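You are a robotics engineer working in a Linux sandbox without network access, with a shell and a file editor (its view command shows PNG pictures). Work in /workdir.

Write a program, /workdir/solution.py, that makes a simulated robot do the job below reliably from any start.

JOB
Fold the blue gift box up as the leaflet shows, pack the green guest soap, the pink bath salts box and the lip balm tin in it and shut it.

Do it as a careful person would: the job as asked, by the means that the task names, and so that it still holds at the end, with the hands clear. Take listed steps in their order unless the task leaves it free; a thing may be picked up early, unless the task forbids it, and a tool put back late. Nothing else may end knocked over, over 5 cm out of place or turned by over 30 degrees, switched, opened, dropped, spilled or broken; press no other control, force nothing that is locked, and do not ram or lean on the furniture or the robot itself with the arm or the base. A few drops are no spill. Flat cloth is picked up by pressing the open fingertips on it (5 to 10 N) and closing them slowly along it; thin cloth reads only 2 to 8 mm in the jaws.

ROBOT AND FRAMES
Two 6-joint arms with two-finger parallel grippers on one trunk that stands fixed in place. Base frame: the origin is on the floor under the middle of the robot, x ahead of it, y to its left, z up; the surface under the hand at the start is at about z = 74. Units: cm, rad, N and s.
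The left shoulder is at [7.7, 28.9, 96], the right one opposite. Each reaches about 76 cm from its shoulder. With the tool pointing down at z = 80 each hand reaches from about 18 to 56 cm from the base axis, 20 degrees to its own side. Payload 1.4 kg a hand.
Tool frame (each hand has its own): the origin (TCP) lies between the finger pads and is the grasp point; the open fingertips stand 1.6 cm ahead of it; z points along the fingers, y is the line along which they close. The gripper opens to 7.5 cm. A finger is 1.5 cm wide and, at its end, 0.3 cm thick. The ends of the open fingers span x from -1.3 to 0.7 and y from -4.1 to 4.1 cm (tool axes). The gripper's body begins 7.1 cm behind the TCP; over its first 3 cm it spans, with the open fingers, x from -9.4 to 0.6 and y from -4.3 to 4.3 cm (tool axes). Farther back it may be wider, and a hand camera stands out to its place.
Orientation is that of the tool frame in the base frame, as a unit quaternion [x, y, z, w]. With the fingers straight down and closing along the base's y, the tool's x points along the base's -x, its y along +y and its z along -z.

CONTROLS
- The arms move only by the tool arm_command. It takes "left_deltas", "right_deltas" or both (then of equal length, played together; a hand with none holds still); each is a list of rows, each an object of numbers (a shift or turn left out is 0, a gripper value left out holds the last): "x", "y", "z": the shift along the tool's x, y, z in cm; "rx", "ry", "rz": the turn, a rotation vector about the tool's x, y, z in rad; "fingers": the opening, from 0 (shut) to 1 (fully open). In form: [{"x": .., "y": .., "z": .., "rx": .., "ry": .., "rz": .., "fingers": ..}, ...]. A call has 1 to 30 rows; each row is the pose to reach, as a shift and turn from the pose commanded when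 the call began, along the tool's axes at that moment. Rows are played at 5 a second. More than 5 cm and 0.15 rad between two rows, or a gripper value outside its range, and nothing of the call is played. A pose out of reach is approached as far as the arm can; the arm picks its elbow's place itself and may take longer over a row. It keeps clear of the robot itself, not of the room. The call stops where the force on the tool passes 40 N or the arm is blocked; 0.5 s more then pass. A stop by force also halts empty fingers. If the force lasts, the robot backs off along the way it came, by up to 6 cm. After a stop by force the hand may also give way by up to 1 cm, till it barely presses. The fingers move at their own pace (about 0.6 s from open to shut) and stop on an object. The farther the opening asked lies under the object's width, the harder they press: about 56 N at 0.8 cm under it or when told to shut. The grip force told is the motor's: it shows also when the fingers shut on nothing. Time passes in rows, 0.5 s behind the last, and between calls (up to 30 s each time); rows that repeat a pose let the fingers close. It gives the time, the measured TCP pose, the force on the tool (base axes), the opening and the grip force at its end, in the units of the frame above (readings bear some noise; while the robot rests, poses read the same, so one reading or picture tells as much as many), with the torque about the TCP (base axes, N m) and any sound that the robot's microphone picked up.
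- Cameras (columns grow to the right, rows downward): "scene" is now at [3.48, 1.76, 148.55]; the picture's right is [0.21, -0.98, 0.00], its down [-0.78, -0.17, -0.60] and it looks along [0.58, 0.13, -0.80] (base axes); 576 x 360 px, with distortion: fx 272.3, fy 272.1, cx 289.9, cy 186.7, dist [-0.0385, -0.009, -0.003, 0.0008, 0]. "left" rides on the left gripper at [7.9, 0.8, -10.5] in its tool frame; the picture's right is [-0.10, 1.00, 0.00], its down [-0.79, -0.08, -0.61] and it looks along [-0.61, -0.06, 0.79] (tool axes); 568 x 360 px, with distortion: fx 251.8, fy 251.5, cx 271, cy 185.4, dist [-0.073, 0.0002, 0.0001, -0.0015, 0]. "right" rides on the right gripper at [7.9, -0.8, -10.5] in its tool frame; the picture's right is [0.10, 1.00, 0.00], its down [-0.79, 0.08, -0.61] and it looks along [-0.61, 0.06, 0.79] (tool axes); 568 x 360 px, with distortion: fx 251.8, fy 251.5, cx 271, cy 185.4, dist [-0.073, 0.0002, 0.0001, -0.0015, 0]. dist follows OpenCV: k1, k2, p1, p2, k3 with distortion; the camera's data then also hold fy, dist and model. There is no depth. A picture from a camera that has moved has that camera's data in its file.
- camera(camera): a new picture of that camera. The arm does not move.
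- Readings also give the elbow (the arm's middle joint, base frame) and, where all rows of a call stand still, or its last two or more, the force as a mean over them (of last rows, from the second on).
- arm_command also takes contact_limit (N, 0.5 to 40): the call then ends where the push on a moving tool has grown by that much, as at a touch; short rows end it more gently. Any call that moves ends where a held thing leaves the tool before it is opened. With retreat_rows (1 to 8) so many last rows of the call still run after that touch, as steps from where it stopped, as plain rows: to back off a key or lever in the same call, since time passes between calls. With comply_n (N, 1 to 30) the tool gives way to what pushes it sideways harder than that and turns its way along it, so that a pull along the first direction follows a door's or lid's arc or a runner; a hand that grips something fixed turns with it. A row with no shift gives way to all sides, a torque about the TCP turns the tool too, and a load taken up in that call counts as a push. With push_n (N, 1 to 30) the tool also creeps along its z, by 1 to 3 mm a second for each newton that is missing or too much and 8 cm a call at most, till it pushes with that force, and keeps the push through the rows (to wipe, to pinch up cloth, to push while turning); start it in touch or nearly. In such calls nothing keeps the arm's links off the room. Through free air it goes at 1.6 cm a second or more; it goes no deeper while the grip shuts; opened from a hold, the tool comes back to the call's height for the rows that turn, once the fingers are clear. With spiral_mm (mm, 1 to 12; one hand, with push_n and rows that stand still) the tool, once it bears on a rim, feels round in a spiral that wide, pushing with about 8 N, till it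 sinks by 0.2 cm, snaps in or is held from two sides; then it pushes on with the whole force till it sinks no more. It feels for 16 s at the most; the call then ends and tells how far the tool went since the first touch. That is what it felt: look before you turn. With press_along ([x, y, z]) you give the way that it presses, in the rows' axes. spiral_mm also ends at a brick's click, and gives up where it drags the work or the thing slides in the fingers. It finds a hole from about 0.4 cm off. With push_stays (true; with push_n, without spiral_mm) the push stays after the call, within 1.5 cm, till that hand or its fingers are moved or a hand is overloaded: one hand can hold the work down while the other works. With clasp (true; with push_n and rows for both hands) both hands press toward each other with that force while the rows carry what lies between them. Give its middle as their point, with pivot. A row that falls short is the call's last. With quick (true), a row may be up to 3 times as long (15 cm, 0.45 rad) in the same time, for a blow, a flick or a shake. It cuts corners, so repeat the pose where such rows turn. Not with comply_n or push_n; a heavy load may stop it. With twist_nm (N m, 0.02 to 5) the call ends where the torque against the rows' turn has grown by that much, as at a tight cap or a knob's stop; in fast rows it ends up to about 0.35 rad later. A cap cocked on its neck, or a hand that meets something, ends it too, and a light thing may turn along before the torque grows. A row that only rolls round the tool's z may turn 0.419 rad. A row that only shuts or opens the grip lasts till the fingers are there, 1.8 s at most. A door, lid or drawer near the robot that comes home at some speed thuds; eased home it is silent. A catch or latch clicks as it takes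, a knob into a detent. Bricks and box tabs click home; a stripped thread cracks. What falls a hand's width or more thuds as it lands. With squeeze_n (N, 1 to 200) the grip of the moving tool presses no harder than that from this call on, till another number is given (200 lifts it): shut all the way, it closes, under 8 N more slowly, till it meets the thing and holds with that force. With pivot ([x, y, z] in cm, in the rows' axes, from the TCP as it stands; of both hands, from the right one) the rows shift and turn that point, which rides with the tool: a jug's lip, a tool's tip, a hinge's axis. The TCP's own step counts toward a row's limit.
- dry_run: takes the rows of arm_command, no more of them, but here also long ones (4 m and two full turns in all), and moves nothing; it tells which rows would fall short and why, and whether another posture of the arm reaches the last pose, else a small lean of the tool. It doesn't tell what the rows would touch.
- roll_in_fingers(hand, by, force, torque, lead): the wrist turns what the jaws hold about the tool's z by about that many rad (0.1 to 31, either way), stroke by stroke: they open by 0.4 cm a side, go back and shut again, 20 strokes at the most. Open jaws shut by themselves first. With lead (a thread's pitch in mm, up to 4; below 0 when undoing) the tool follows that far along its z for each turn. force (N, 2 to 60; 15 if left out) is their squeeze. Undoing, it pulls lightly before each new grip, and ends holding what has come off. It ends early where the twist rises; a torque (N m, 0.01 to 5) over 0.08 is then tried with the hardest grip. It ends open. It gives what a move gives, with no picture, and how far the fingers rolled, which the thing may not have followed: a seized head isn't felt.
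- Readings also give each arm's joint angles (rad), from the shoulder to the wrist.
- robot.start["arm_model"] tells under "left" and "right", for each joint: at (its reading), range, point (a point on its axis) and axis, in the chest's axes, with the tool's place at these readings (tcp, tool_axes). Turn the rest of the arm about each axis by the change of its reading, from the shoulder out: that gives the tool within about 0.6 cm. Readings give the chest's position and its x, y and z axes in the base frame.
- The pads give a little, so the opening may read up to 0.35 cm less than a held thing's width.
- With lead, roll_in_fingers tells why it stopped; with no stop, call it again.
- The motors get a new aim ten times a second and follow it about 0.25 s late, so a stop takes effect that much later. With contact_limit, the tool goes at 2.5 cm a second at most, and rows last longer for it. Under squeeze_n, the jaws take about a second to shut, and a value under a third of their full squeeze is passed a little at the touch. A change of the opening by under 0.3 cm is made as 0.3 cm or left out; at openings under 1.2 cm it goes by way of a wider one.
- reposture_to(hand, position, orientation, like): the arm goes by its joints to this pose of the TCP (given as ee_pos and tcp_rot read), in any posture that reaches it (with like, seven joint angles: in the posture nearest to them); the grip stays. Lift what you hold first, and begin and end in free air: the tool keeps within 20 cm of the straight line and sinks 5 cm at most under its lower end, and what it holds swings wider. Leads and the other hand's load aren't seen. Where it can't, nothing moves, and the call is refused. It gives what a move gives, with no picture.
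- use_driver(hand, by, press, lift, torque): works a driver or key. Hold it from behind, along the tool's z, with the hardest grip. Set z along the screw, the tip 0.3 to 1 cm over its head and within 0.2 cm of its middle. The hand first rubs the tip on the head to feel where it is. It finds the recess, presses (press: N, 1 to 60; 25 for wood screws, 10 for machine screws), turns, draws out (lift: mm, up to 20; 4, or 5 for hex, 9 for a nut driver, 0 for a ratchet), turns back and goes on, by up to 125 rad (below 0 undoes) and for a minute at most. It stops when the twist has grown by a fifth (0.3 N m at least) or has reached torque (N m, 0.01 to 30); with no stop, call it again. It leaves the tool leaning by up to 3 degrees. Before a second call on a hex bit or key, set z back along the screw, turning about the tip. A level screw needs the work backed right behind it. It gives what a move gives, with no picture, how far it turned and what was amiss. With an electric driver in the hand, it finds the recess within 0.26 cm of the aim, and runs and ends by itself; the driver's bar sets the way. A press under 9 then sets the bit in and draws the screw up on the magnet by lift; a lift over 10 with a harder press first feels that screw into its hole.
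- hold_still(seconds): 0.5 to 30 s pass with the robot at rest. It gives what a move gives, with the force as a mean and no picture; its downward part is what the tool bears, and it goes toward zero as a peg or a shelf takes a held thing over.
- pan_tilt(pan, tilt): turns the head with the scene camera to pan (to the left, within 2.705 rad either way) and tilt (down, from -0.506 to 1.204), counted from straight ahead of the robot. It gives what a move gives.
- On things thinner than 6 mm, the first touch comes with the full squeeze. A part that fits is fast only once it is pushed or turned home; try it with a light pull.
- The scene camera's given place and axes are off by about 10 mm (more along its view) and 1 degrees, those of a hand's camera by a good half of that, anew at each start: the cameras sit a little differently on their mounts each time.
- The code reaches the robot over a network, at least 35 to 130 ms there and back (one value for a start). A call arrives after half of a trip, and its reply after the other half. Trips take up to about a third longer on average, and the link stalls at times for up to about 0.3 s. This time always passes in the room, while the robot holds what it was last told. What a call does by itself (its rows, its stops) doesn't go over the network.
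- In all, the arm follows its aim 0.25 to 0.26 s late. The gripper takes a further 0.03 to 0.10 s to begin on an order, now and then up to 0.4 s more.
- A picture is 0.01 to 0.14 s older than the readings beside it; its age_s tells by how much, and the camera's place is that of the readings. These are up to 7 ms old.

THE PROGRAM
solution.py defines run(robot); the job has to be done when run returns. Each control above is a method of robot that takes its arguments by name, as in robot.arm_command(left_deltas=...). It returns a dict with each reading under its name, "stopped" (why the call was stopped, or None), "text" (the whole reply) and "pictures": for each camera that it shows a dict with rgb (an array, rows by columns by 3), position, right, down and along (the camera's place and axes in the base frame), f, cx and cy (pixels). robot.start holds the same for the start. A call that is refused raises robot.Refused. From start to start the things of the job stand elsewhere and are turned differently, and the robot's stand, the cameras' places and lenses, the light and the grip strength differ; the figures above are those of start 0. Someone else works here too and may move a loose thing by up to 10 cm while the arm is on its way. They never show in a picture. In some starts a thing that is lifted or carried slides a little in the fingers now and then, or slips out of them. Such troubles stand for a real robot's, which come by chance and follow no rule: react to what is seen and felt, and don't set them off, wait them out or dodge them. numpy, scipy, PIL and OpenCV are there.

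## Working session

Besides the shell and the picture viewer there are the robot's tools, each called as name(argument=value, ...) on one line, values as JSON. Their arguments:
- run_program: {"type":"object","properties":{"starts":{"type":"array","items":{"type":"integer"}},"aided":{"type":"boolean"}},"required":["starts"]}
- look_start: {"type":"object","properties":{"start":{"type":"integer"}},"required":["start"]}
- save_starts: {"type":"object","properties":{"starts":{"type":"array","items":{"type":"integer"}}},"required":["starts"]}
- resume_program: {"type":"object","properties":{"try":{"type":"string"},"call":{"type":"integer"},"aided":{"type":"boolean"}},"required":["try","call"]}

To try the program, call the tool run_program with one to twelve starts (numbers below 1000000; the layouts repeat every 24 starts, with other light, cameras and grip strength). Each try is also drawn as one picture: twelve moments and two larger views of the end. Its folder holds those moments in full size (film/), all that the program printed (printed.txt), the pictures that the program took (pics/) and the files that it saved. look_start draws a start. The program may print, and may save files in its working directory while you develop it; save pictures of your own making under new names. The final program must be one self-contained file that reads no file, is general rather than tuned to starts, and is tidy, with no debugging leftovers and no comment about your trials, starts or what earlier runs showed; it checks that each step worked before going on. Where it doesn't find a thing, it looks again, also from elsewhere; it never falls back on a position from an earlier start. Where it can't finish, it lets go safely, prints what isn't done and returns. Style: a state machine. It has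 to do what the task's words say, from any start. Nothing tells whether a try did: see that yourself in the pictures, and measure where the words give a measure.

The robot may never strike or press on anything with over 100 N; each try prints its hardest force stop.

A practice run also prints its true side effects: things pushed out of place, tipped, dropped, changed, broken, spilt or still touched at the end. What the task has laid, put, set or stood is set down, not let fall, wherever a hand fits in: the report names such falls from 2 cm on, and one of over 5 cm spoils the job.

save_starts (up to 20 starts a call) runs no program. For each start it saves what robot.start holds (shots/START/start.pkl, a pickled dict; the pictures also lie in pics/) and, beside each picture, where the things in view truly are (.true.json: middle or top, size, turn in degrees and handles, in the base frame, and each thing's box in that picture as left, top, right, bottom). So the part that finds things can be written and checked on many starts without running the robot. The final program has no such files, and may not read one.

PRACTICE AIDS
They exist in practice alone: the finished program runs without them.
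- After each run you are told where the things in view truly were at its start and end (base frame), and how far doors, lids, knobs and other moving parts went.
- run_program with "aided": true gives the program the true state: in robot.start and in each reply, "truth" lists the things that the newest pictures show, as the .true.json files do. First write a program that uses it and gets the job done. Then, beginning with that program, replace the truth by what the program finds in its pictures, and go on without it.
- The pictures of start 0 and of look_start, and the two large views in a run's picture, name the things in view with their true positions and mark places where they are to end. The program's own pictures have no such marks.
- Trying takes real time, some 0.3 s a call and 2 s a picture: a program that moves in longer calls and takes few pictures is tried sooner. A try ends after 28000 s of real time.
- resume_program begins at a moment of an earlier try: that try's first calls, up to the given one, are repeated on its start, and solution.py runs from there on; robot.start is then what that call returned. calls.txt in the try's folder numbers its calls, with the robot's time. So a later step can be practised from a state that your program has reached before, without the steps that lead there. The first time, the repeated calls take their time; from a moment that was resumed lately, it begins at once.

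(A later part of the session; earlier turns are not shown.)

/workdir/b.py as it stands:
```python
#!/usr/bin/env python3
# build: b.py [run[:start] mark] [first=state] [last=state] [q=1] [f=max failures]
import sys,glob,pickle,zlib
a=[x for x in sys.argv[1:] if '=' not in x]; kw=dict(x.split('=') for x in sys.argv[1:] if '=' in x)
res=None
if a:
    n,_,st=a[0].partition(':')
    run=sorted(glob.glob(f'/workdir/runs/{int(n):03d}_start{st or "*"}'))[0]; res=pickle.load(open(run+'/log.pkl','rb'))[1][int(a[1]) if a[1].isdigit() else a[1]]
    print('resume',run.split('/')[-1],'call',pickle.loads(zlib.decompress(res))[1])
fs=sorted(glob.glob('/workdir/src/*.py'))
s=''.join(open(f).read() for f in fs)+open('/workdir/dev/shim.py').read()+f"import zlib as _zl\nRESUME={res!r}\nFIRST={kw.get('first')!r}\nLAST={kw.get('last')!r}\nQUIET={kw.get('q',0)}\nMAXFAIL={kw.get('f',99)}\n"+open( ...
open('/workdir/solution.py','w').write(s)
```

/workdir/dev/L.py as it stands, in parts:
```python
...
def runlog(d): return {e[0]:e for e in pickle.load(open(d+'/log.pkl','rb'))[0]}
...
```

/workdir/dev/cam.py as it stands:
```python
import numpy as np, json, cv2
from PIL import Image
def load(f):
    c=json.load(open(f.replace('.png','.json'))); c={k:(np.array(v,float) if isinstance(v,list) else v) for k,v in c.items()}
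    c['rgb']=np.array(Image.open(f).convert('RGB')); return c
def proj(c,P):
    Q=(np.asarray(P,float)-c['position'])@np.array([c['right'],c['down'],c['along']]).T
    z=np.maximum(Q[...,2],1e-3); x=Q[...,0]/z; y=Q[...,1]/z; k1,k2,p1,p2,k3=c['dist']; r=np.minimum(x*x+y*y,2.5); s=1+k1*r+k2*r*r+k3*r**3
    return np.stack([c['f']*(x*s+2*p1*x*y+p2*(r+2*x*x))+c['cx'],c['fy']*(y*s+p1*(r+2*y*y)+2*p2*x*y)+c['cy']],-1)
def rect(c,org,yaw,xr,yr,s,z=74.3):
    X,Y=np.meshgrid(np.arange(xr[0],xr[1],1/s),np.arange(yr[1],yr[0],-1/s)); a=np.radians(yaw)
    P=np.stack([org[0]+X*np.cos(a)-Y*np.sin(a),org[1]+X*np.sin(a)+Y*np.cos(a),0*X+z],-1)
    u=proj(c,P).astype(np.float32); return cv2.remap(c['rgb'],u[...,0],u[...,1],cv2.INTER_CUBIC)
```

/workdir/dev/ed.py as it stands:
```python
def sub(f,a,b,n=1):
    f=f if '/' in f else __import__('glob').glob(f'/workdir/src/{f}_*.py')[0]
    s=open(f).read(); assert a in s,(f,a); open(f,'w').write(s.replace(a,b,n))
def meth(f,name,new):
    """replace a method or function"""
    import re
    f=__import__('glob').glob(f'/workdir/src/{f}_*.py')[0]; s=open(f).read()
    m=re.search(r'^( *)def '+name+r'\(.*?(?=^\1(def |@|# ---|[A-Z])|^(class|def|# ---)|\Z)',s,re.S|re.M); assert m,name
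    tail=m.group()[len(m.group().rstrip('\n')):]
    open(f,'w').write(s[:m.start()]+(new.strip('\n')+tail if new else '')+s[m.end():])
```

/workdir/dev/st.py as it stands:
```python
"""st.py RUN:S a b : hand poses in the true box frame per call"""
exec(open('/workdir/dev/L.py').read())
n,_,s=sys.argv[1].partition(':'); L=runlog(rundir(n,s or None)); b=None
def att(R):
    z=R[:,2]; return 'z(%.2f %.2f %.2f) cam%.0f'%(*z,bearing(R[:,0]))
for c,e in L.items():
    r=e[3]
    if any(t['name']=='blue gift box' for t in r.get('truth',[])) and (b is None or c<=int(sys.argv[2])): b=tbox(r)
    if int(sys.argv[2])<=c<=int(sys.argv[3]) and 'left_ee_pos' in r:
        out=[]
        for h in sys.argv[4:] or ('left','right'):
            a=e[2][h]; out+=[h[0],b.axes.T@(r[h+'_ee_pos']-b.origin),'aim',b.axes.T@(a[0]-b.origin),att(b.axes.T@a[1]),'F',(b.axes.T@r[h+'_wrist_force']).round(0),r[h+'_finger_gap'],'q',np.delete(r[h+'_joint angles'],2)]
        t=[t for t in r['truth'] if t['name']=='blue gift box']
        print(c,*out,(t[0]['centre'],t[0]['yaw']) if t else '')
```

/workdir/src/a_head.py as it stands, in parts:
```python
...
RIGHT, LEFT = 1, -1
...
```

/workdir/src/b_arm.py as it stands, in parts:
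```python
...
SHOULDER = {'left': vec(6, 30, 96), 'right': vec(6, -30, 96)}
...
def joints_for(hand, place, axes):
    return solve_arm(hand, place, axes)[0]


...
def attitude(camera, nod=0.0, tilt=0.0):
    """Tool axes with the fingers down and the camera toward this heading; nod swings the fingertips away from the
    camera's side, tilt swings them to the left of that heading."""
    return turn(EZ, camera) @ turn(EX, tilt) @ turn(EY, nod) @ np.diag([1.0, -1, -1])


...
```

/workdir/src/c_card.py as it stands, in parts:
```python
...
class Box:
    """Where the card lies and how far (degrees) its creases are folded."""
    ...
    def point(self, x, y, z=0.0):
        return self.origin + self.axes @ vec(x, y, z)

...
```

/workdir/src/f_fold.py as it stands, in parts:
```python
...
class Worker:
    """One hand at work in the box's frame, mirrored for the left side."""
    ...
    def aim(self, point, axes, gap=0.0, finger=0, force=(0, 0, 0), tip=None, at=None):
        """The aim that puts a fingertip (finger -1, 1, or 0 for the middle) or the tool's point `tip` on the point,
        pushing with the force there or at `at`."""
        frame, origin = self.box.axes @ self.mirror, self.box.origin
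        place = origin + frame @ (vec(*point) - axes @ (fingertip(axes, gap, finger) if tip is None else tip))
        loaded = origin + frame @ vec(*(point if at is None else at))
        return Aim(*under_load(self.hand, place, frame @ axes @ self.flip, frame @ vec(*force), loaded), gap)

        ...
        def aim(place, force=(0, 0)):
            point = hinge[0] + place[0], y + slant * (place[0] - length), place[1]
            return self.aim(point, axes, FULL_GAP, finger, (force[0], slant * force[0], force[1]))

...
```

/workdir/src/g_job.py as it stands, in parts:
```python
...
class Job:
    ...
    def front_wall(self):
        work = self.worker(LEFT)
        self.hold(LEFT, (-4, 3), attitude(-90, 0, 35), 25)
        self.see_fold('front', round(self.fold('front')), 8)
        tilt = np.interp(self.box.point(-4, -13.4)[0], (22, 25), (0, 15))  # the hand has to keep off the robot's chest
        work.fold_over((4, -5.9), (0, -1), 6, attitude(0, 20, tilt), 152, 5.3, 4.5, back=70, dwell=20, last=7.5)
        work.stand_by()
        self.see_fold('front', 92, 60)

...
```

run_program(starts=[100,112,115,80], aided=true)

```text
start 100: the program ran to its end; ended at 523 s after 273 calls; force stops 2, the hardest at 40 N; side effects: gift box is still touched; picture: runs/096_start100/film.png
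truly, at the start (base frame, cm): blue gift box middle [44.3, 17.7, 74.1], turned -63.0 degrees; green guest soap middle [41.9, -27.6, 75.4], turned 178.0 degrees; blue gift box inside top [44.7, 17.8, 74.3], turned -63.0 degrees; pink bath salts box middle [42.1, -19.8, 75.4], turned 178.0 degrees; lip balm tin middle [42.3, -12.0, 75.3], turned 178.0 degrees; blue gift box front wall middle [36.3, 13.6, 74.1], turned to 0.0 degrees (shut 90.0, open 0.0); blue gift box right front ear middle [41.8, 2.8, 74.1], turned to -0.0 degrees (shut 90.0, open 0.0); wooden gift tray middle [42.1, -19.8, 74.5], turned 178.0 degrees; blue gift box left front ear middle [30.9, 24.5, 74.1], turned to -0.0 degrees (shut 90.0, open 0.0); blue gift box right outer wall middle [50.2, 6.0, 74.1], turned to -0.0 degrees (shut 90.0, open 0.0); blue gift box left outer wall middle [38.5, 29.3, 74.1], turned to -0.0 degrees (shut 90.0, open 0.0); blue gift box right wall top middle [51.7, 2.9, 74.1], turned to 0.0 degrees (shut 90.0, open 0.0); blue gift box left wall top middle [37.0, 32.4, 74.1], turned to 0.0 degrees (shut 90.0, open 0.0); blue gift box back wall middle [52.4, 21.7, 74.1], turned to -0.0 degrees (shut 90.0, open 0.0); blue gift box right inner wall middle [53.2, -0.1, 74.1], turned to 0.0 degrees (shut 90.0, open 0.0); blue gift box left inner wall middle [35.4, 35.5, 74.1], turned to 0.0 degrees (shut 90.0, open 0.0)
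truly, at the end (base frame, cm): blue gift box middle [37.2, 18.7, 74.1], turned -89.0 degrees; green guest soap middle [41.9, -27.6, 75.4], turned 178.0 degrees; blue gift box inside top [37.6, 18.7, 74.3], turned -89.0 degrees; pink bath salts box middle [42.1, -19.8, 75.4], turned 178.0 degrees; lip balm tin middle [42.3, -12.0, 75.3], turned 178.0 degrees; blue gift box left front ear middle [33.3, 28.4, 77.4], turned to 82.9 degrees (shut 90.0, open 0.0); blue gift box left outer wall middle [36.9, 31.7, 74.2], turned to 0.5 degrees (shut 90.0, open 0.0); blue gift box left back ear middle [45.8, 28.8, 76.7], turned to 81.3 degrees (shut 90.0, open 0.0); blue gift box back wall middle [46.2, 18.9, 74.1], turned to 0.0 degrees (shut 90.0, open 0.0); blue gift box front wall middle [31.0, 18.5, 77.3], turned to 84.4 degrees (shut 90.0, open 0.0); blue gift box left inner wall middle [36.8, 34.4, 78.0], turned to 3.1 degrees (shut 90.0, open 0.0); blue gift box left wall top middle [36.8, 34.8, 74.6], turned to 93.3 degrees (shut 90.0, open 0.0); blue gift box right inner wall middle [37.5, 3.1, 77.9], turned to 5.5 degrees (shut 90.0, open 0.0); blue gift box right wall top middle [37.5, 2.6, 74.5], turned to 94.2 degrees (shut 90.0, open 0.0); blue gift box right front ear middle [33.8, 8.9, 77.4], turned to 84.4 degrees (shut 90.0, open 0.0); blue gift box right back ear middle [46.3, 9.7, 76.8], turned to 95.8 degrees (shut 90.0, open 0.0)
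truly, parts that move: blue gift box front wall turns from 90 (shut) to 0 (open) degrees: 0 at the start, 0 to 144.2 on the way, 84.4 at the end; blue gift box right front ear turns from 90 (shut) to 0 (open) degrees: -0 at the start, -21.9 to 142 on the way, 84.4 at the end; blue gift box left front ear turns from 90 (shut) to 0 (open) degrees: -0 at the start, -21.9 to 139.9 on the way, 82.9 at the end; blue gift box right outer wall turns from 90 (shut) to 0 (open) degrees: -0 at the start, -0.1 to 9.2 on the way, 0 at the end; blue gift box left outer wall turns from 90 (shut) to 0 (open) degrees: -0 at the start, -0 to 7.5 on the way, 0.5 at the end; blue gift box right wall top turns from 90 (shut) to 0 (open) degrees: 0 at the start, 0 to 156.7 on the way, 94.2 at the end; blue gift box left wall top turns from 90 (shut) to 0 (open) degrees: 0 at the start, 0 to 155.9 on the way, 93.3 at the end; blue gift box back wall turns from 90 (shut) to 0 (open) degrees: -0 at the start, -0.2 to 0.4 on the way, 0 at the end
235   STOP stopped in row 4 (left hand): the force on the tool passed its limit at 40 N (the readings are from after the stop); the commanded pose is now the measured one
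251   STOP stopped in row 9 (left hand): the force on the tool passed its limit at 40 N (the readings are from after the stop); the commanded pose is now the measured one

start 112: the program ran to its end; ended at 572 s after 305 calls; force stops 1, the hardest at 40 N; side effects: gift box is still touched; picture: runs/096_start112/film.png
truly, at the start (base frame, cm): blue gift box middle [39.6, 23.4, 74.1], turned -70.0 degrees; green guest soap middle [47.0, -25.7, 75.4], turned -144.0 degrees; blue gift box inside top [39.9, 23.5, 74.3], turned -70.0 degrees; pink bath salts box middle [42.4, -19.4, 75.4], turned -144.0 degrees; lip balm tin middle [37.8, -13.0, 75.3], turned -144.0 degrees; blue gift box front wall middle [31.1, 20.3, 74.1], turned to 0.0 degrees (shut 90.0, open 0.0); blue gift box right front ear middle [35.4, 8.9, 74.1], turned to -0.0 degrees (shut 90.0, open 0.0); blue gift box right outer wall middle [44.1, 11.2, 74.1], turned to -0.0 degrees (shut 90.0, open 0.0); wooden gift tray middle [42.4, -19.4, 74.5], turned -144.0 degrees; blue gift box right wall top middle [45.3, 7.9, 74.1], turned to 0.0 degrees (shut 90.0, open 0.0); blue gift box back wall middle [48.1, 26.5, 74.1], turned to -0.0 degrees (shut 90.0, open 0.0); blue gift box left front ear middle [27.0, 31.7, 74.1], turned to -0.0 degrees (shut 90.0, open 0.0); blue gift box left outer wall middle [35.0, 35.6, 74.1], turned to -0.0 degrees (shut 90.0, open 0.0); blue gift box right back ear middle [52.1, 15.1, 74.1], turned to 0.0 degrees (shut 90.0, open 0.0); blue gift box right inner wall middle [46.5, 4.7, 74.1], turned to 0.0 degrees (shut 90.0, open 0.0); blue gift box left wall top middle [33.8, 38.8, 74.1], turned to 0.0 degrees (shut 90.0, open 0.0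)
truly, at the end (base frame, cm): blue gift box middle [39.3, 19.9, 74.1], turned -92.0 degrees; green guest soap middle [47.0, -25.7, 75.4], turned -144.0 degrees; blue gift box inside top [39.7, 19.9, 74.3], turned -92.0 degrees; pink bath salts box middle [42.4, -19.4, 75.4], turned -144.0 degrees; lip balm tin middle [37.8, -13.0, 75.3], turned -144.0 degrees; blue gift box left front ear middle [36.1, 29.8, 77.3], turned to 82.9 degrees (shut 90.0, open 0.0); blue gift box left back ear middle [48.5, 29.3, 76.8], turned to 85.4 degrees (shut 90.0, open 0.0); blue gift box left outer wall middle [39.7, 32.9, 74.2], turned to 0.1 degrees (shut 90.0, open 0.0); blue gift box back wall middle [48.4, 19.6, 74.1], turned to 0.0 degrees (shut 90.0, open 0.0); blue gift box front wall middle [33.2, 20.1, 77.3], turned to 86.3 degrees (shut 90.0, open 0.0); blue gift box left inner wall middle [39.8, 35.5, 77.9], turned to 4.8 degrees (shut 90.0, open 0.0); blue gift box left wall top middle [39.8, 36.0, 74.5], turned to 94.0 degrees (shut 90.0, open 0.0); blue gift box right inner wall middle [38.8, 4.2, 77.9], turned to 3.5 degrees (shut 90.0, open 0.0); blue gift box right wall top middle [38.8, 3.8, 74.5], turned to 94.3 degrees (shut 90.0, open 0.0); blue gift box right back ear middle [47.9, 10.5, 76.8], turned to 97.5 degrees (shut 90.0, open 0.0); blue gift box right front ear middle [35.5, 10.2, 77.3], turned to 82.6 degrees (shut 90.0, open 0.0)
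truly, parts that move: blue gift box front wall turns from 90 (shut) to 0 (open) degrees: 0 at the start, 0 to 147.6 on the way, 86.3 at the end; blue gift box right front ear turns from 90 (shut) to 0 (open) degrees: -0 at the start, -30.4 to 139.1 on the way, 82.6 at the end; blue gift box right outer wall turns from 90 (shut) to 0 (open) degrees: -0 at the start, -0.1 to 6 on the way, 0 at the end; blue gift box right wall top turns from 90 (shut) to 0 (open) degrees: 0 at the start, 0 to 157 on the way, 94.3 at the end; blue gift box back wall turns from 90 (shut) to 0 (open) degrees: -0 at the start, -1 to 1.4 on the way, 0 at the end; blue gift box left front ear turns from 90 (shut) to 0 (open) degrees: -0 at the start, -30.4 to 139.8 on the way, 82.9 at the end; blue gift box left outer wall turns from 90 (shut) to 0 (open) degrees: -0 at the start, -0.1 to 4.6 on the way, 0.1 at the end; blue gift box right back ear turns from 90 (shut) to 0 (open) degrees: 0 at the start, 0 to 163.2 on the way, 97.5 at the end
124   !! right hand out of reach, approached as f row 7 (row 7: the arm would meet the other arm; short by 1.1 cm and 0.0 rad)
141   STOP stopped in row 6 (left hand): the force on the tool passed its limit at 40 N (the readings are from after the stop); the commanded pose is now the measured one
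front wall: stopped in row 6 (left hand): the force on the tool passed its limit at 40 N (the readings are from after the stop); the commanded pose is now the measured one
173   !! right hand out of reach, approached as f row 7 (row 7: the arm would meet the other arm; short by 1.2 cm and 0.0 rad)

start 115: the program ran to its end; ended at 478 s after 259 calls; force stops 0; side effects: gift box is still touched; picture: runs/096_start115/film.png
truly, at the start (base frame, cm): blue gift box middle [49.3, 20.6, 74.1], turned -91.0 degrees; green guest soap middle [61.4, -6.7, 75.4], turned -2.0 degrees; blue gift box inside top [49.7, 20.6, 74.3], turned -91.0 degrees; pink bath salts box middle [61.2, -14.5, 75.4], turned -2.0 degrees; lip balm tin middle [60.9, -22.3, 75.3], turned -2.0 degrees; blue gift box right front ear middle [40.2, 8.6, 74.1], turned to -0.0 degrees (shut 90.0, open 0.0); blue gift box front wall middle [40.3, 20.8, 74.1], turned to 0.0 degrees (shut 90.0, open 0.0); blue gift box right inner wall middle [48.9, 0.7, 74.1], turned to 0.0 degrees (shut 90.0, open 0.0); blue gift box right outer wall middle [49.1, 7.6, 74.1], turned to -0.0 degrees (shut 90.0, open 0.0); blue gift box right wall top middle [49.0, 4.1, 74.1], turned to 0.0 degrees (shut 90.0, open 0.0); blue gift box left front ear middle [40.7, 32.9, 74.1], turned to -0.0 degrees (shut 90.0, open 0.0); wooden gift tray middle [61.2, -14.5, 74.5], turned -2.0 degrees; blue gift box right back ear middle [58.0, 8.3, 74.1], turned to 0.0 degrees (shut 90.0, open 0.0); blue gift box left outer wall middle [49.6, 33.6, 74.1], turned to -0.0 degrees (shut 90.0, open 0.0); blue gift box back wall middle [58.4, 20.4, 74.1], turned to -0.0 degrees (shut 90.0, open 0.0); blue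 gift box left wall top middle [49.7, 37.1, 74.1], turned to 0.0 degrees (shut 90.0, open 0.0)
truly, at the end (base frame, cm): blue gift box middle [40.1, 13.2, 74.1], turned -90.0 degrees; green guest soap middle [61.4, -6.7, 75.4], turned -2.0 degrees; blue gift box inside top [40.5, 13.2, 74.3], turned -90.0 degrees; pink bath salts box middle [61.2, -14.5, 75.4], turned -2.0 degrees; lip balm tin middle [60.9, -22.3, 75.3], turned -2.0 degrees; blue gift box left front ear middle [36.5, 23.0, 77.4], turned to 83.5 degrees (shut 90.0, open 0.0); blue gift box left outer wall middle [40.1, 26.2, 74.2], turned to 0.4 degrees (shut 90.0, open 0.0); blue gift box left back ear middle [49.0, 23.1, 76.7], turned to 81.1 degrees (shut 90.0, open 0.0); blue gift box back wall middle [49.1, 13.2, 74.1], turned to 0.0 degrees (shut 90.0, open 0.0); blue gift box front wall middle [33.9, 13.2, 77.3], turned to 84.8 degrees (shut 90.0, open 0.0); blue gift box left inner wall middle [40.1, 28.9, 78.0], turned to 2.9 degrees (shut 90.0, open 0.0); blue gift box left wall top middle [40.1, 29.3, 74.6], turned to 93.8 degrees (shut 90.0, open 0.0); blue gift box right inner wall middle [40.1, -2.4, 77.9], turned to 4.1 degrees (shut 90.0, open 0.0); blue gift box right wall top middle [40.1, -2.9, 74.5], turned to 94.3 degrees (shut 90.0, open 0.0); blue gift box right back ear middle [49.0, 4.0, 76.8], turned to 96.2 degrees (shut 90.0, open 0.0); blue gift box right front ear middle [36.5, 3.4, 77.4], turned to 83.1 degrees (shut 90.0, open 0.0)
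truly, parts that move: blue gift box right front ear turns from 90 (shut) to 0 (open) degrees: -0 at the start, -25.5 to 140 on the way, 83.1 at the end; blue gift box front wall turns from 90 (shut) to 0 (open) degrees: 0 at the start, 0 to 145.5 on the way, 84.8 at the end; blue gift box right inner wall turns from 90 (shut) to 0 (open) degrees: 0 at the start, 0 to 16.3 on the way, 4.1 at the end; blue gift box right outer wall turns from 90 (shut) to 0 (open) degrees: -0 at the start, -0.1 to 5.4 on the way, 0 at the end; blue gift box right wall top turns from 90 (shut) to 0 (open) degrees: 0 at the start, 0 to 156.9 on the way, 94.3 at the end; blue gift box left front ear turns from 90 (shut) to 0 (open) degrees: -0 at the start, -25.5 to 140.8 on the way, 83.5 at the end; blue gift box right back ear turns from 90 (shut) to 0 (open) degrees: 0 at the start, 0 to 161.1 on the way, 96.2 at the end; blue gift box left outer wall turns from 90 (shut) to 0 (open) degrees: -0 at the start, -0.1 to 4.7 on the way, 0.4 at the end

start 80: the program ran to its end; ended at 453 s after 242 calls; force stops 0; side effects: gift box is still touched; picture: runs/096_start80/film.png
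truly, at the start (base frame, cm): blue gift box middle [44.2, 24.6, 74.1], turned -98.0 degrees; green guest soap middle [57.3, -9.7, 75.4], turned -19.0 degrees; blue gift box inside top [44.5, 24.6, 74.3], turned -98.0 degrees; pink bath salts box middle [54.8, -17.1, 75.4], turned -19.0 degrees; lip balm tin middle [52.3, -24.5, 75.3], turned -19.0 degrees; blue gift box right front ear middle [33.6, 13.9, 74.1], turned to -0.0 degrees (shut 90.0, open 0.0); blue gift box front wall middle [35.2, 25.9, 74.1], turned to 0.0 degrees (shut 90.0, open 0.0); blue gift box right outer wall middle [42.3, 11.8, 74.1], turned to -0.0 degrees (shut 90.0, open 0.0); blue gift box right wall top middle [41.8, 8.3, 74.1], turned to 0.0 degrees (shut 90.0, open 0.0); blue gift box right inner wall middle [41.3, 4.9, 74.1], turned to 0.0 degrees (shut 90.0, open 0.0); blue gift box right back ear middle [51.3, 11.4, 74.1], turned to 0.0 degrees (shut 90.0, open 0.0); blue gift box back wall middle [53.1, 23.4, 74.1], turned to -0.0 degrees (shut 90.0, open 0.0); blue gift box left front ear middle [37.1, 37.9, 74.1], turned to -0.0 degrees (shut 90.0, open 0.0); blue gift box left outer wall middle [46.0, 37.5, 74.1], turned to -0.0 degrees (shut 90.0, open 0.0); blue gift box left wall top middle [46.5, 41.0, 74.1], turned to 0.0 degrees (shut 90.0, open 0.0); blue gift box left back ear middle [54.7, 35.4, 74.1], turned to 0.0 degrees (shut 90.0, open 0.0)
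truly, at the end (base frame, cm): blue gift box middle [38.6, 11.1, 74.1], turned -90.0 degrees; green guest soap middle [57.3, -9.7, 75.4], turned -19.0 degrees; blue gift box inside top [39.0, 11.1, 74.3], turned -90.0 degrees; pink bath salts box middle [54.8, -17.1, 75.4], turned -19.0 degrees; lip balm tin middle [52.3, -24.5, 75.3], turned -19.0 degrees; blue gift box left front ear middle [35.0, 20.9, 77.4], turned to 83.1 degrees (shut 90.0, open 0.0); blue gift box left outer wall middle [38.6, 24.1, 74.2], turned to 0.4 degrees (shut 90.0, open 0.0); blue gift box left back ear middle [47.5, 20.7, 76.8], turned to 88.0 degrees (shut 90.0, open 0.0); blue gift box back wall middle [47.7, 11.1, 74.1], turned to 0.0 degrees (shut 90.0, open 0.0); blue gift box front wall middle [32.4, 11.1, 77.3], turned to 84.2 degrees (shut 90.0, open 0.0); blue gift box left inner wall middle [38.6, 26.8, 77.9], turned to 3.3 degrees (shut 90.0, open 0.0); blue gift box left wall top middle [38.6, 27.2, 74.5], turned to 94.1 degrees (shut 90.0, open 0.0); blue gift box right inner wall middle [38.6, -4.5, 77.9], turned to 3.7 degrees (shut 90.0, open 0.0); blue gift box right wall top middle [38.6, -5.0, 74.5], turned to 94.1 degrees (shut 90.0, open 0.0); blue gift box right back ear middle [47.6, 2.0, 76.8], turned to 96.7 degrees (shut 90.0, open 0.0); blue gift box right front ear middle [35.0, 1.3, 77.4], turned to 83.1 degrees (shut 90.0, open 0.0)
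truly, parts that move: blue gift box right front ear turns from 90 (shut) to 0 (open) degrees: -0 at the start, -22.9 to 139.9 on the way, 83.1 at the end; blue gift box front wall turns from 90 (shut) to 0 (open) degrees: 0 at the start, 0 to 144.6 on the way, 84.2 at the end; blue gift box right outer wall turns from 90 (shut) to 0 (open) degrees: -0 at the start, -0.1 to 6.8 on the way, 0 at the end; blue gift box right wall top turns from 90 (shut) to 0 (open) degrees: 0 at the start, 0 to 156.8 on the way, 94.1 at the end; blue gift box right inner wall turns from 90 (shut) to 0 (open) degrees: 0 at the start, 0 to 15.8 on the way, 3.7 at the end; blue gift box right back ear turns from 90 (shut) to 0 (open) degrees: 0 at the start, -0.1 to 161.9 on the way, 96.7 at the end; blue gift box back wall turns from 90 (shut) to 0 (open) degrees: -0 at the start, -0.2 to 0.3 on the way, 0 at the end; blue gift box left front ear turns from 90 (shut) to 0 (open) degrees: -0 at the start, -22.9 to 140.2 on the way, 83.1 at the end
```

```bash
cd /workdir; sed -n '/## right front ear/,$p' runs/096_start100/notes.txt | cut -c1-150 | head -40; sed -n '/## front crease/,/## draw in/p' runs/096_start112/notes.txt | cut -c1-150; python3 dev/st.py 96:112 134 142 left | cut -c1-220;  python3 dev/st.py 96:100 232 236 | cut -c1-330; python3 dev/st.py 96:100 249 252 | cut -c1-330; grep -h "looks\|calibrated" runs/096*/notes.txt
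```

```text
## right front ear call 232
235   STOP stopped in row 4 (left hand): the force on the tool passed its limit at 40 N (the readings are from after the stop); the commanded pose is 
238 ear pinched 0.22 Rfe=34 Lbe=81 front=83 
240 ear held 0.22 Rfe=142 
247 seen 244 0.0 err(0.5 0.1 0.0) front=86 Rfe=84 
247 fold right front ear 84  
## right inner wall call 247
251   STOP stopped in row 9 (left hand): the force on the tool passed its limit at 40 N (the readings are from after the stop); the commanded pose is 
255 edge 0 -0.38 [-0.37 -0.22] -0.38  
256 carried 0.14 62.52 -0.24 Rin=18 Rtop=45 
261 swept 24.2 23.69 0.06 [ 0.88 -0.53  0.1 ] Rin=9 Rtop=29 
262 swept 48.5 57.69 0.29 [1.52 0.45 1.1 ] Rin=15 Rtop=44 Rout=3 
263 swept 72.8 82.61 0.49 [ 3.26 -1.22  0.1 ] Rtop=58 Rout=7 
264 swept 97.1 102.07 0.29 [ 3.82 -2.24  0.6 ] Rtop=77 Rout=9 
265 swept 121.4 123.5 0.02 [ 2.66 -1.1   0.7 ] Rtop=104 Rout=5 
266 swept 145.7 149.35 -0.26 [2.21 0.12 1.3 ] Rout=0 Rtop=132 
267 swept 170.0 170.97 -0.11 [ 1.95 -1.47  3.  ] Rin=13 Rtop=157 Rfe=104 
273 seen 174 0.01 err(0.5 0.3 0.4) front=84 Rin=6 Rtop=94 Rfe=84 
273 fold right inner wall 60  
## front crease call 109
117 holding right [-2.65 -8.63 -0.33]  
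118 seen 329 0.0 err(-1.2 0.7 2.0)  
121 pinched 0.2 Lbe=89 
122 tipped front=44 Rout=2 (38.2, 19.9, -91.0, 44)
124   !! right hand out of reach, approached as f row 7 (row 7: the arm would meet the other arm; short by 1.1 cm and 0.0 rad)
## front wall call 130
136 holding right [-4.57  2.62 -0.45] front=19 (39.8, 19.8, -91.0, 0)
137 seen 339 0.0 err(-1.2 0.6 1.6)  
138 seen 340 0.0 err(-1.1 0.6 1.6)  
138 fold front 20  
141   STOP stopped in row 6 (left hand): the force on the tool passed its limit at 40 N (the readings are from after the stop); the commanded pose is 
141 FAILED front wall: stopped in row 6 (left hand): the force on the tool passed its limit at 40 N (the readings are from after the stop); the comman
158 seen 415 0.0 err(-1.2 0.6 1.7)  
158 recovered err(-1.2 0.6 1.7) front:20  
## front crease2 call 158
166 holding right [-2.58 -8.68 -0.32] front=8 (39.6, 19.7, -91.0, 8)
167 seen 189 0.01 err(-0.9 0.7 1.9)  
170 pinched 0.2 front=4 (39.7, 19.7, -91.0, 4)
171 tipped front=47 Lout=2 (37.8, 19.8, -91.0, 47)
173   !! right hand out of reach, approached as f row 7 (row 7: the arm would meet the other arm; short by 1.2 cm and 0.0 rad)
## front wall2 call 179
185 holding right [-4.55  2.67 -0.46] front=20 Lout=0 (39.5, 19.7, -90.0, 0)
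186 seen 339 0.0 err(-1.2 0.5 1.5)  
187 seen 340 0.0 err(-1.2 0.6 1.5)  
187 fold front 20  
191 swept 32.0 21.83 0.67 [-0.04 -5.1   0.2 ] front=35 
192 swept 56.0 43.05 0.24 [-1.18 -6.67  0.5 ] front=53 
193 swept 80.0 88.15 0.12 [-0.83 -4.98 -0.6 ] front=89 
194 swept 104.0 108.39 0.22 [-0.63 -4.68 -0.3 ] front=110 
195 swept 128.0 130.98 0.14 [-0.15 -5.7   3.5 ] front=134 Rout=0 
196 swept 152.0 142.2 -0.04 [-1.27 -6.37 14.7 ] front=145 Lfe=-20 Rfe=-20 
202 seen 306 0.0 err(-1.1 0.5 1.6) front=88 Rfe=-15 Lfe=-15 
202 fold front 92  
## draw in call 202
134 l [-23.14   1.4   14.7 ] aim [-23.08  -0.43  14.62] z(0.25 0.26 -0.93) cam-85 F [ 0. -0.  1.] 0.0 q [-0.45  0.43  1.67  0.86  1.21 -0.53] ([39.8, 19.8, 74.1], -91.0)
135 l [-23.14   1.41  14.7 ] aim [-23.08  -0.43  14.62] z(0.25 0.26 -0.93) cam-85 F [-0.  1. -0.] 0.0 q [-0.45  0.43  1.67  0.86  1.21 -0.53] ([39.8, 19.8, 74.1], -91.0)
136 l [-23.15   1.41  14.7 ] aim [-23.08  -0.43  14.62] z(0.25 0.26 -0.93) cam-85 F [-0. -1.  1.] 0.0 q [-0.45  0.43  1.67  0.86  1.21 -0.53] ([39.8, 19.8, 74.1], -91.0)
139 l [ -3.12 -13.46  15.81] aim [ -4.23 -15.1   14.88] z(0.34 0.25 -0.91) cam176 F [-1. -0. -0.] 0.0 q [ 0.31 -0.56  2.6   0.7   1.3  -1.39] ([39.8, 19.8, 74.1], -91.0)
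140 l [ -2.81 -13.23   5.59] aim [ -4.23 -15.1    4.77] z(0.34 0.25 -0.91) cam176 F [-2.  1.  1.] 0.0 q [ 0.33 -0.21  2.9   0.04  1.31 -1.38] ([39.8, 19.8, 74.1], -91.0)
141 l [ -2.9  -12.82   2.98] aim [ -4.29 -12.8    2.07] z(0.34 0.25 -0.91) cam176 F [ 1. -1.  0.] 0.0 q [ 0.32 -0.01  2.94 -0.22  1.31 -1.39] ([39.8, 19.9, 74.2], -91.0)
142 l [ -2.93 -12.89   2.96] aim [ -4.14 -14.68   2.25] z(0.33 0.27 -0.90) cam175 F [-0. -0.  1.] 0.0 q [ 0.32 -0.01  2.94 -0.22  1.31 -1.39] ([39.8, 19.9, 74.2], -91.0)
233 l [-5.76  1.75  1.17] aim [-8.59  0.18 -2.8 ] z(0.25 0.02 -0.97) cam-90 F [ 2.  0. 21.] 0.0 q [-0.02  0.69  1.93  0.48  1.21  0.06] r [13.7  -6.01 10.75] aim [13.11 -5.61 10.56] z(0.22 0.25 -0.94) cam-150 F [ 2. -1. -1.] 5.51 q [0.95 0.69 1.4  1.1  1.87 1.93] ([37.5, 18.7, 74.1], -87.0)
234 l [-5.76  1.75  1.17] aim [-8.59  0.18 -2.8 ] z(0.25 0.02 -0.97) cam-90 F [ 1.  0. 20.] 0.0 q [-0.02  0.69  1.93  0.48  1.21  0.06] r [13.47 -6.13  4.88] aim [13.11 -5.61  4.56] z(0.22 0.25 -0.94) cam-150 F [-0.  1.  1.] 5.51 q [0.95 0.78 1.5  0.91 1.87 1.94] ([37.5, 18.7, 74.1], -87.0)
235 l [-5.14  1.59  1.73] aim [-8.59  0.18 -2.8 ] z(0.25 0.02 -0.97) cam-90 F [1. 0. 1.] 0.0 q [-0.02  0.68  1.93  0.5   1.17  0.07] r [13.49 -4.72  5.15] aim [12.58 -4.03  4.75] z(0.22 0.25 -0.94) cam-150 F [0. 1. 1.] 0.22 q [0.93 0.81 1.44 0.94 1.89 1.93] ([37.2, 18.6, 74.2], -89.0)
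236 l [-5.69  1.64  1.24] aim [-6.78  1.28 -0.31] z(0.35 0.04 -0.93) cam-89 F [ 1.  2. 13.] 0.0 q [-0.02  0.68  1.93  0.48  1.2   0.06] r [13.49 -4.72  5.12] aim [13.12 -4.36  4.79] z(0.23 0.26 -0.94) cam-150 F [-1.  1. -2.] 0.22 q [0.93 0.81 1.44 0.94 1.89 1.93] ([37.2, 18.6, 74.2], -89.0)
249 l [-5.91  1.8   1.14] aim [-8.35  0.53 -2.35] z(0.27 0.02 -0.96) cam-89 F [ 2.  1. 22.] 0.0 q [-0.02  0.68  1.94  0.47  1.2   0.05] r [21.07  2.22  4.45] aim [20.96  2.37  3.98] z(-0.26 0.17 -0.95) cam-93 F [-0.  1.  1.] 7.48 q [0.56 0.74 1.64 0.5  1.4  0.58] ([37.2, 18.6, 74.1], -88.0)
250 l [-5.91  1.81  1.14] aim [-8.35  0.53 -2.35] z(0.27 0.02 -0.96) cam-89 F [ 2.  1. 21.] 0.0 q [-0.02  0.68  1.94  0.47  1.2   0.05] r [21.56  1.58  2.66] aim [21.55  1.63  1.55] z(-0.23 0.15 -0.96) cam-92 F [1. 0. 5.] 7.48 q [0.56 0.77 1.66 0.47 1.41 0.58] ([37.2, 18.6, 74.1], -88.0)
251 l [-5.33  1.57  1.65] aim [-8.35  0.53 -2.35] z(0.27 0.02 -0.96) cam-89 F [-1.  0.  1.] 0.0 q [-0.02  0.68  1.93  0.49  1.17  0.07] r [19.86  0.42  2.88] aim [17.52 -1.28  2.16] z(-0.33 0.08 -0.94) cam-91 F [1. 1. 0.] 7.48 q [0.6  0.76 1.67 0.46 1.38 0.61] ([37.2, 18.6, 74.1], -88.0)
252 l [-5.76  1.7   1.29] aim [-6.78  1.43 -0.15] z(0.36 0.05 -0.93) cam-88 F [ 2.  0. 10.] 0.0 q [-0.02  0.68  1.94  0.48  1.2   0.05] r [19.86  0.41  2.87] aim [19.65  0.73  2.36] z(-0.27 0.14 -0.95) cam-92 F [ 0. -1. -0.] 7.48 q [0.6  0.76 1.67 0.46 1.38 0.61] ([37.2, 18.6, 74.1], -88.0)
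60 looks right 7  
77 looks left 7  
81 calibrated err(0.6 0.0 -0.1) [-1.5 -0.1  0.9 -2.6 -2.9 -1.1] [ 0.8  0.2  0.8 -2.4  2.2  0.3]  
51 looks right 7  
66 looks left 5  
70 calibrated err(-1.2 0.7 1.6) [-1.6 -0.4  0.8  3.   0.6  6.2] [ 0.7 -0.5  2.  -1.2 -1.1 -6. ]  
33 looks right 7  
46 looks left 5  
50 calibrated err(-0.4 -0.3 -0.9) [ 0.3 -0.3  0.7 -0.5 -0.1 -2.3] [-1.6  0.1  1.4  1.5 -1.5  0.8]  
44 looks right 7  
61 looks left 7  
65 calibrated err(-1.3 0.8 0.6) [-0.5  0.3  0.5  2.9  2.3  2.9] [1.8 0.2 0.2 1.7 2.9 0.1]  
```

```bash
cd /workdir; python3 - <<'EOF'
exec(open('/workdir/dev/L.py').read())
for st in ((37,10),(38,10),(39.5,10),(38,14),(38,17),(38,19),(38.6,20.5),(38,23),(40,20),(42,20)):
    b=Box(*st,-90); w=Worker(None,b,'left',LEFT); out=[]
    t0=np.interp(b.point(-4,-13.4)[0],(22,25),(0,15))
    for tilt in (t0,10,5,0):
        out.append([round(joints_for('left',*w.aim((4,-13.4,z),attitude(0,20,tilt))[:2])[2],2) for z in (3,.45)])
    print(st,round(t0),np.array(out).ravel())
EOF
python3 - <<'EOF'
exec(open('/workdir/dev/L.py').read())
import re
for d in sorted(glob.glob('/workdir/runs/088*'))+sorted(glob.glob('/workdir/runs/096*')):
    L=runlog(d); c=int(re.search(r'## front wall call (\d+)',open(d+'/notes.txt').read())[1])
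    e=max((L[k] for k in range(c,c+14) if 'left_joint angles' in L[k][3]),key=lambda e:e[3]['left_joint angles'][3])
    print(d[-8:],e[3]['left_joint angles'][3],e[3]['left_wrist_force'])
EOF
```

```text
(37, 10) 8 [2.69 2.72 2.72 2.75 2.65 2.68 2.57 2.61]
(38, 10) 13 [2.73 2.76 2.69 2.72 2.62 2.65 2.54 2.57]
(39.5, 10) 15 [2.71 2.74 2.64 2.67 2.57 2.6  2.49 2.52]
(38, 14) 13 [2.82 2.86 2.77 2.81 2.7  2.73 2.61 2.65]
(38, 17) 13 [2.87 2.91 2.82 2.86 2.74 2.77 2.65 2.69]
(38, 19) 13 [2.89 2.93 2.84 2.88 2.75 2.79 2.67 2.7 ]
(38.6, 20.5) 15 [2.91 2.96 2.83 2.87 2.74 2.78 2.65 2.68]
(38, 23) 13 [2.9  2.94 2.85 2.89 2.76 2.8  2.67 2.71]
(40, 20) 15 [2.86 2.9  2.77 2.81 2.68 2.72 2.59 2.63]
(42, 20) 15 [2.79 2.82 2.7  2.73 2.61 2.64 2.51 2.54]
_start72 2.691 [0.3, 0.4, 0.8]
_start77 2.737 [0.1, -0.4, 0.3]
_start78 2.69 [-0.1, 0.4, 1.1]
_start80 2.747 [-0.7, 0.8, 0.9]
_start81 2.726 [0.1, 0.3, 1.2]
_start82 1.908 [0.5, 0.7, -1.0]
_start83 2.733 [-0.6, -0.3, 0.5]
_start85 2.733 [-0.4, -0.3, -0.1]
_start86 2.717 [0.8, -0.9, 0.3]
_start90 2.742 [0.5, 0.1, 0.4]
_start93 2.733 [0.7, 0.3, 0.9]
_start94 2.731 [0.0, -0.8, 1.2]
start100 2.862 [0.2, 0.0, 0.8]
start112 2.943 [-0.7, -0.6, 0.4]
start115 2.677 [0.5, -0.1, 1.5]
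_start80 2.737 [0.1, -0.2, 0.6]
```

```bash
cd /workdir; cat > /tmp/e5.py <<'EOF'
exec(open('/workdir/dev/ed.py').read())
sub('g',"""        tilt = np.interp(self.box.point(-4, -13.4)[0], (22, 25), (0, 15))  # the hand has to keep off the robot's chest
""","""        x, y, _ = self.box.point(-4, -13.4) - SHOULDER['left']  # the hand has to keep off the robot's chest and shoulder
        tilt = min(np.interp(x, (16, 19), (0, 15)), np.interp(np.hypot(x, y), (20, 24), (7, 15)))
""")
EOF
python3 /tmp/e5.py; ./b.py q=1
```

```text
(no output)
```

run_program(starts=[124,136,139,125,126,129,130,131,133,134,138,141], aided=true)

```text
start 124: the program ran to its end; ended at 1048 s after 544 calls; force stops 0; side effects: none; picture: runs/097_start124/film.png
truly, at the start (base frame, cm): blue gift box middle [44.3, 17.7, 74.1], turned -63.0 degrees; green guest soap middle [41.9, -27.6, 75.4], turned 178.0 degrees; blue gift box inside top [44.7, 17.8, 74.3], turned -63.0 degrees; pink bath salts box middle [42.1, -19.8, 75.4], turned 178.0 degrees; lip balm tin middle [42.3, -12.0, 75.3], turned 178.0 degrees; blue gift box front wall middle [36.3, 13.6, 74.1], turned to 0.0 degrees (shut 90.0, open 0.0); blue gift box left front ear middle [30.9, 24.5, 74.1], turned to -0.0 degrees (shut 90.0, open 0.0); blue gift box left outer wall middle [38.5, 29.3, 74.1], turned to -0.0 degrees (shut 90.0, open 0.0); blue gift box left wall top middle [37.0, 32.4, 74.1], turned to 0.0 degrees (shut 90.0, open 0.0); blue gift box right front ear middle [41.8, 2.8, 74.1], turned to -0.0 degrees (shut 90.0, open 0.0); blue gift box left inner wall middle [35.4, 35.5, 74.1], turned to 0.0 degrees (shut 90.0, open 0.0); blue gift box back wall middle [52.4, 21.7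, 74.1], turned to -0.0 degrees (shut 90.0, open 0.0); blue gift box left back ear middle [46.9, 32.5, 74.1], turned to 0.0 degrees (shut 90.0, open 0.0); blue gift box right outer wall middle [50.2, 6.0, 74.1], turned to -0.0 degrees (shut 90.0, open 0.0); wooden gift tray middle [42.1, -19.8, 74.5], turned 178.0 degrees; blue gift box right wall top middle [51.7, 2.9, 74.1], turned to 0.0 degrees (shut 90.0, open 0.0)
truly, at the end (base frame, cm): blue gift box middle [38.4, 10.1, 74.1], turned -88.0 degrees; blue gift box left wall top middle [38.1, 19.6, 80.5], turned to 85.4 degrees (shut 90.0, open 0.0); blue gift box left front ear middle [34.8, 19.5, 77.2], turned to 89.5 degrees (shut 90.0, open 0.0); blue gift box left outer wall middle [38.1, 20.0, 77.3], turned to 89.6 degrees (shut 90.0, open 0.0); blue gift box left inner wall middle [38.1, 19.3, 77.4], turned to 93.9 degrees (shut 90.0, open 0.0); blue gift box left lid wing middle [38.2, 18.8, 77.9], turned to 89.8 degrees (shut 90.0, open 0.0); wooden gift tray middle [42.1, -19.8, 74.5], turned 178.0 degrees; blue gift box left back ear middle [41.3, 19.7, 77.1], turned to 89.5 degrees (shut 90.0, open 0.0); blue gift box front wall middle [32.5, 9.9, 77.3], turned to 89.2 degrees (shut 90.0, open 0.0); blue gift box tuck flap middle [32.8, 9.9, 77.2], turned to 88.5 degrees (shut 90.0, open 0.0); blue gift box lid middle [38.4, 10.1, 80.2], turned to 91.1 degrees (shut 90.0, open 0.0); blue gift box right wall top middle [38.8, 0.6, 80.5], turned to 84.9 degrees (shut 90.0, open 0.0); blue gift box back wall middle [44.3, 10.3, 77.3], turned to 91.2 degrees (shut 90.0, open 0.0); blue gift box right front ear middle [35.5, 0.5, 77.2], turned to 89.5 degrees (shut 90.0, open 0.0); blue gift box right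 outer wall middle [38.8, 0.3, 77.3], turned to 89.6 degrees (shut 90.0, open 0.0); blue gift box right inner wall middle [38.8, 1.0, 77.4], turned to 94.5 degrees (shut 90.0, open 0.0)
truly, parts that move: blue gift box front wall turns from 90 (shut) to 0 (open) degrees: 0 at the start, 0 to 145.8 on the way, 89.2 at the end; blue gift box left front ear turns from 90 (shut) to 0 (open) degrees: -0 at the start, -26.3 to 139.9 on the way, 89.5 at the end; blue gift box left outer wall turns from 90 (shut) to 0 (open) degrees: -0 at the start, -0 to 90.4 on the way, 89.6 at the end; blue gift box left wall top turns from 90 (shut) to 0 (open) degrees: 0 at the start, 0 to 157 on the way, 85.4 at the end; blue gift box right front ear turns from 90 (shut) to 0 (open) degrees: -0 at the start, -26.3 to 140.3 on the way, 89.5 at the end; blue gift box left inner wall turns from 90 (shut) to 0 (open) degrees: 0 at the start, 0 to 110.2 on the way, 93.9 at the end; blue gift box back wall turns from 90 (shut) to 0 (open) degrees: -0 at the start, -0.3 to 92.3 on the way, 91.2 at the end; blue gift box left back ear turns from 90 (shut) to 0 (open) degrees: 0 at the start, 0 to 161.4 on the way, 89.5 at the end
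303   !! left hand out of reach, approached as fa row 6 (row 6: the arm would meet the robot's body; short by 1.1 cm and 0.035 rad)
The box is folded, packed and shut.

start 136: the program ran to its end; ended at 1157 s after 604 calls; force stops 0; side effects: none; picture: runs/097_start136/film.png
truly, at the start (base frame, cm): blue gift box middle [39.6, 23.4, 74.1], turned -70.0 degrees; green guest soap middle [47.0, -25.7, 75.4], turned -144.0 degrees; blue gift box inside top [39.9, 23.5, 74.3], turned -70.0 degrees; pink bath salts box middle [42.4, -19.4, 75.4], turned -144.0 degrees; lip balm tin middle [37.8, -13.0, 75.3], turned -144.0 degrees; wooden gift tray middle [42.4, -19.4, 74.5], turned -144.0 degrees; blue gift box front wall middle [31.1, 20.3, 74.1], turned to 0.0 degrees (shut 90.0, open 0.0); blue gift box right front ear middle [35.4, 8.9, 74.1], turned to -0.0 degrees (shut 90.0, open 0.0); blue gift box left front ear middle [27.0, 31.7, 74.1], turned to -0.0 degrees (shut 90.0, open 0.0); blue gift box right outer wall middle [44.1, 11.2, 74.1], turned to -0.0 degrees (shut 90.0, open 0.0); blue gift box right wall top middle [45.3, 7.9, 74.1], turned to 0.0 degrees (shut 90.0, open 0.0); blue gift box left outer wall middle [35.0, 35.6, 74.1], turned to -0.0 degrees (shut 90.0, open 0.0); blue gift box right inner wall middle [46.5, 4.7, 74.1], turned to 0.0 degrees (shut 90.0, open 0.0); blue gift box back wall middle [48.1, 26.5, 74.1], turned to -0.0 degrees (shut 90.0, open 0.0); blue gift box left wall top middle [33.8, 38.8, 74.1], turned to 0.0 degrees (shut 90.0, open 0.0); blue gift box right back ear middle [52.1, 15.1, 74.1], turned to 0.0 degrees (shut 90.0, open 0.0)
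truly, at the end (base frame, cm): blue gift box middle [38.4, 10.1, 74.1], turned -87.0 degrees; blue gift box left wall top middle [37.9, 19.6, 80.5], turned to 81.8 degrees (shut 90.0, open 0.0); blue gift box left front ear middle [34.6, 19.4, 77.2], turned to 89.5 degrees (shut 90.0, open 0.0); blue gift box left outer wall middle [37.9, 19.9, 77.3], turned to 89.6 degrees (shut 90.0, open 0.0); blue gift box left inner wall middle [37.9, 19.2, 77.4], turned to 97.5 degrees (shut 90.0, open 0.0); blue gift box left lid wing middle [38.0, 18.8, 77.9], turned to 89.3 degrees (shut 90.0, open 0.0); blue gift box left back ear middle [41.1, 19.8, 77.1], turned to 89.5 degrees (shut 90.0, open 0.0); wooden gift tray middle [42.4, -19.4, 74.5], turned -144.0 degrees; blue gift box lid middle [38.4, 10.1, 80.2], turned to 91.1 degrees (shut 90.0, open 0.0); blue gift box front wall middle [32.5, 9.8, 77.3], turned to 89.2 degrees (shut 90.0, open 0.0); blue gift box tuck flap middle [32.8, 9.8, 77.2], turned to 88.5 degrees (shut 90.0, open 0.0); blue gift box back wall middle [44.2, 10.4, 77.3], turned to 91.2 degrees (shut 90.0, open 0.0); blue gift box right wall top middle [39.0, 0.6, 80.5], turned to 86.9 degrees (shut 90.0, open 0.0); blue gift box right front ear middle [35.6, 0.4, 77.2], turned to 89.5 degrees (shut 90.0, open 0.0); blue gift box right outer wall middle [39.0, 0.3, 77.3], turned to 89.6 degrees (shut 90.0, open 0.0); blue gift box right inner wall middle [38.9, 1.0, 77.4], turned to 92.5 degrees (shut 90.0, open 0.0)
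truly, parts that move: blue gift box front wall turns from 90 (shut) to 0 (open) degrees: 0 at the start, 0 to 145.2 on the way, 89.2 at the end; blue gift box right front ear turns from 90 (shut) to 0 (open) degrees: -0 at the start, -24.6 to 140.4 on the way, 89.5 at the end; blue gift box left front ear turns from 90 (shut) to 0 (open) degrees: -0 at the start, -24.6 to 140 on the way, 89.5 at the end; blue gift box right outer wall turns from 90 (shut) to 0 (open) degrees: -0 at the start, -0.1 to 90.5 on the way, 89.6 at the end; blue gift box right wall top turns from 90 (shut) to 0 (open) degrees: 0 at the start, -0.4 to 157.7 on the way, 86.9 at the end; blue gift box left outer wall turns from 90 (shut) to 0 (open) degrees: -0 at the start, -0.1 to 90.4 on the way, 89.6 at the end; blue gift box right inner wall turns from 90 (shut) to 0 (open) degrees: 0 at the start, 0 to 109.1 on the way, 92.5 at the end; blue gift box back wall turns from 90 (shut) to 0 (open) degrees: -0 at the start, -0.2 to 92.3 on the way, 91.2 at the end
135   !! right hand out of reach, approached as f row 7 (row 7: the arm would meet the other arm; short by 1.4 cm and 0.0 rad)
382   STOP stopped in row 3 (left hand): the held thing left the tool; the commanded pose is now the measured one
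inspect: the lid has not stayed shut
The box is folded, packed and shut.

start 139: the program ran to its end; ended at 994 s after 532 calls; force stops 0; side effects: none; picture: runs/097_start139/film.png
truly, at the start (base frame, cm): blue gift box middle [49.3, 20.6, 74.1], turned -91.0 degrees; green guest soap middle [61.4, -6.7, 75.4], turned -2.0 degrees; blue gift box inside top [49.7, 20.6, 74.3], turned -91.0 degrees; pink bath salts box middle [61.2, -14.5, 75.4], turned -2.0 degrees; lip balm tin middle [60.9, -22.3, 75.3], turned -2.0 degrees; blue gift box right front ear middle [40.2, 8.6, 74.1], turned to -0.0 degrees (shut 90.0, open 0.0); blue gift box front wall middle [40.3, 20.8, 74.1], turned to 0.0 degrees (shut 90.0, open 0.0); blue gift box right outer wall middle [49.1, 7.6, 74.1], turned to -0.0 degrees (shut 90.0, open 0.0); blue gift box right wall top middle [49.0, 4.1, 74.1], turned to 0.0 degrees (shut 90.0, open 0.0); blue gift box right inner wall middle [48.9, 0.7, 74.1], turned to 0.0 degrees (shut 90.0, open 0.0); blue gift box left front ear middle [40.7, 32.9, 74.1], turned to -0.0 degrees (shut 90.0, open 0.0); blue gift box right back ear middle [58.0, 8.3, 74.1], turned to 0.0 degrees (shut 90.0, open 0.0); blue gift box left outer wall middle [49.6, 33.6, 74.1], turned to -0.0 degrees (shut 90.0, open 0.0); blue gift box back wall middle [58.4, 20.4, 74.1], turned to -0.0 degrees (shut 90.0, open 0.0); wooden gift tray middle [61.2, -14.5, 74.5], turned -2.0 degrees; blue gift box left wall top middle [49.7, 37.1, 74.1], turned to 0.0 degrees (shut 90.0, open 0.0)
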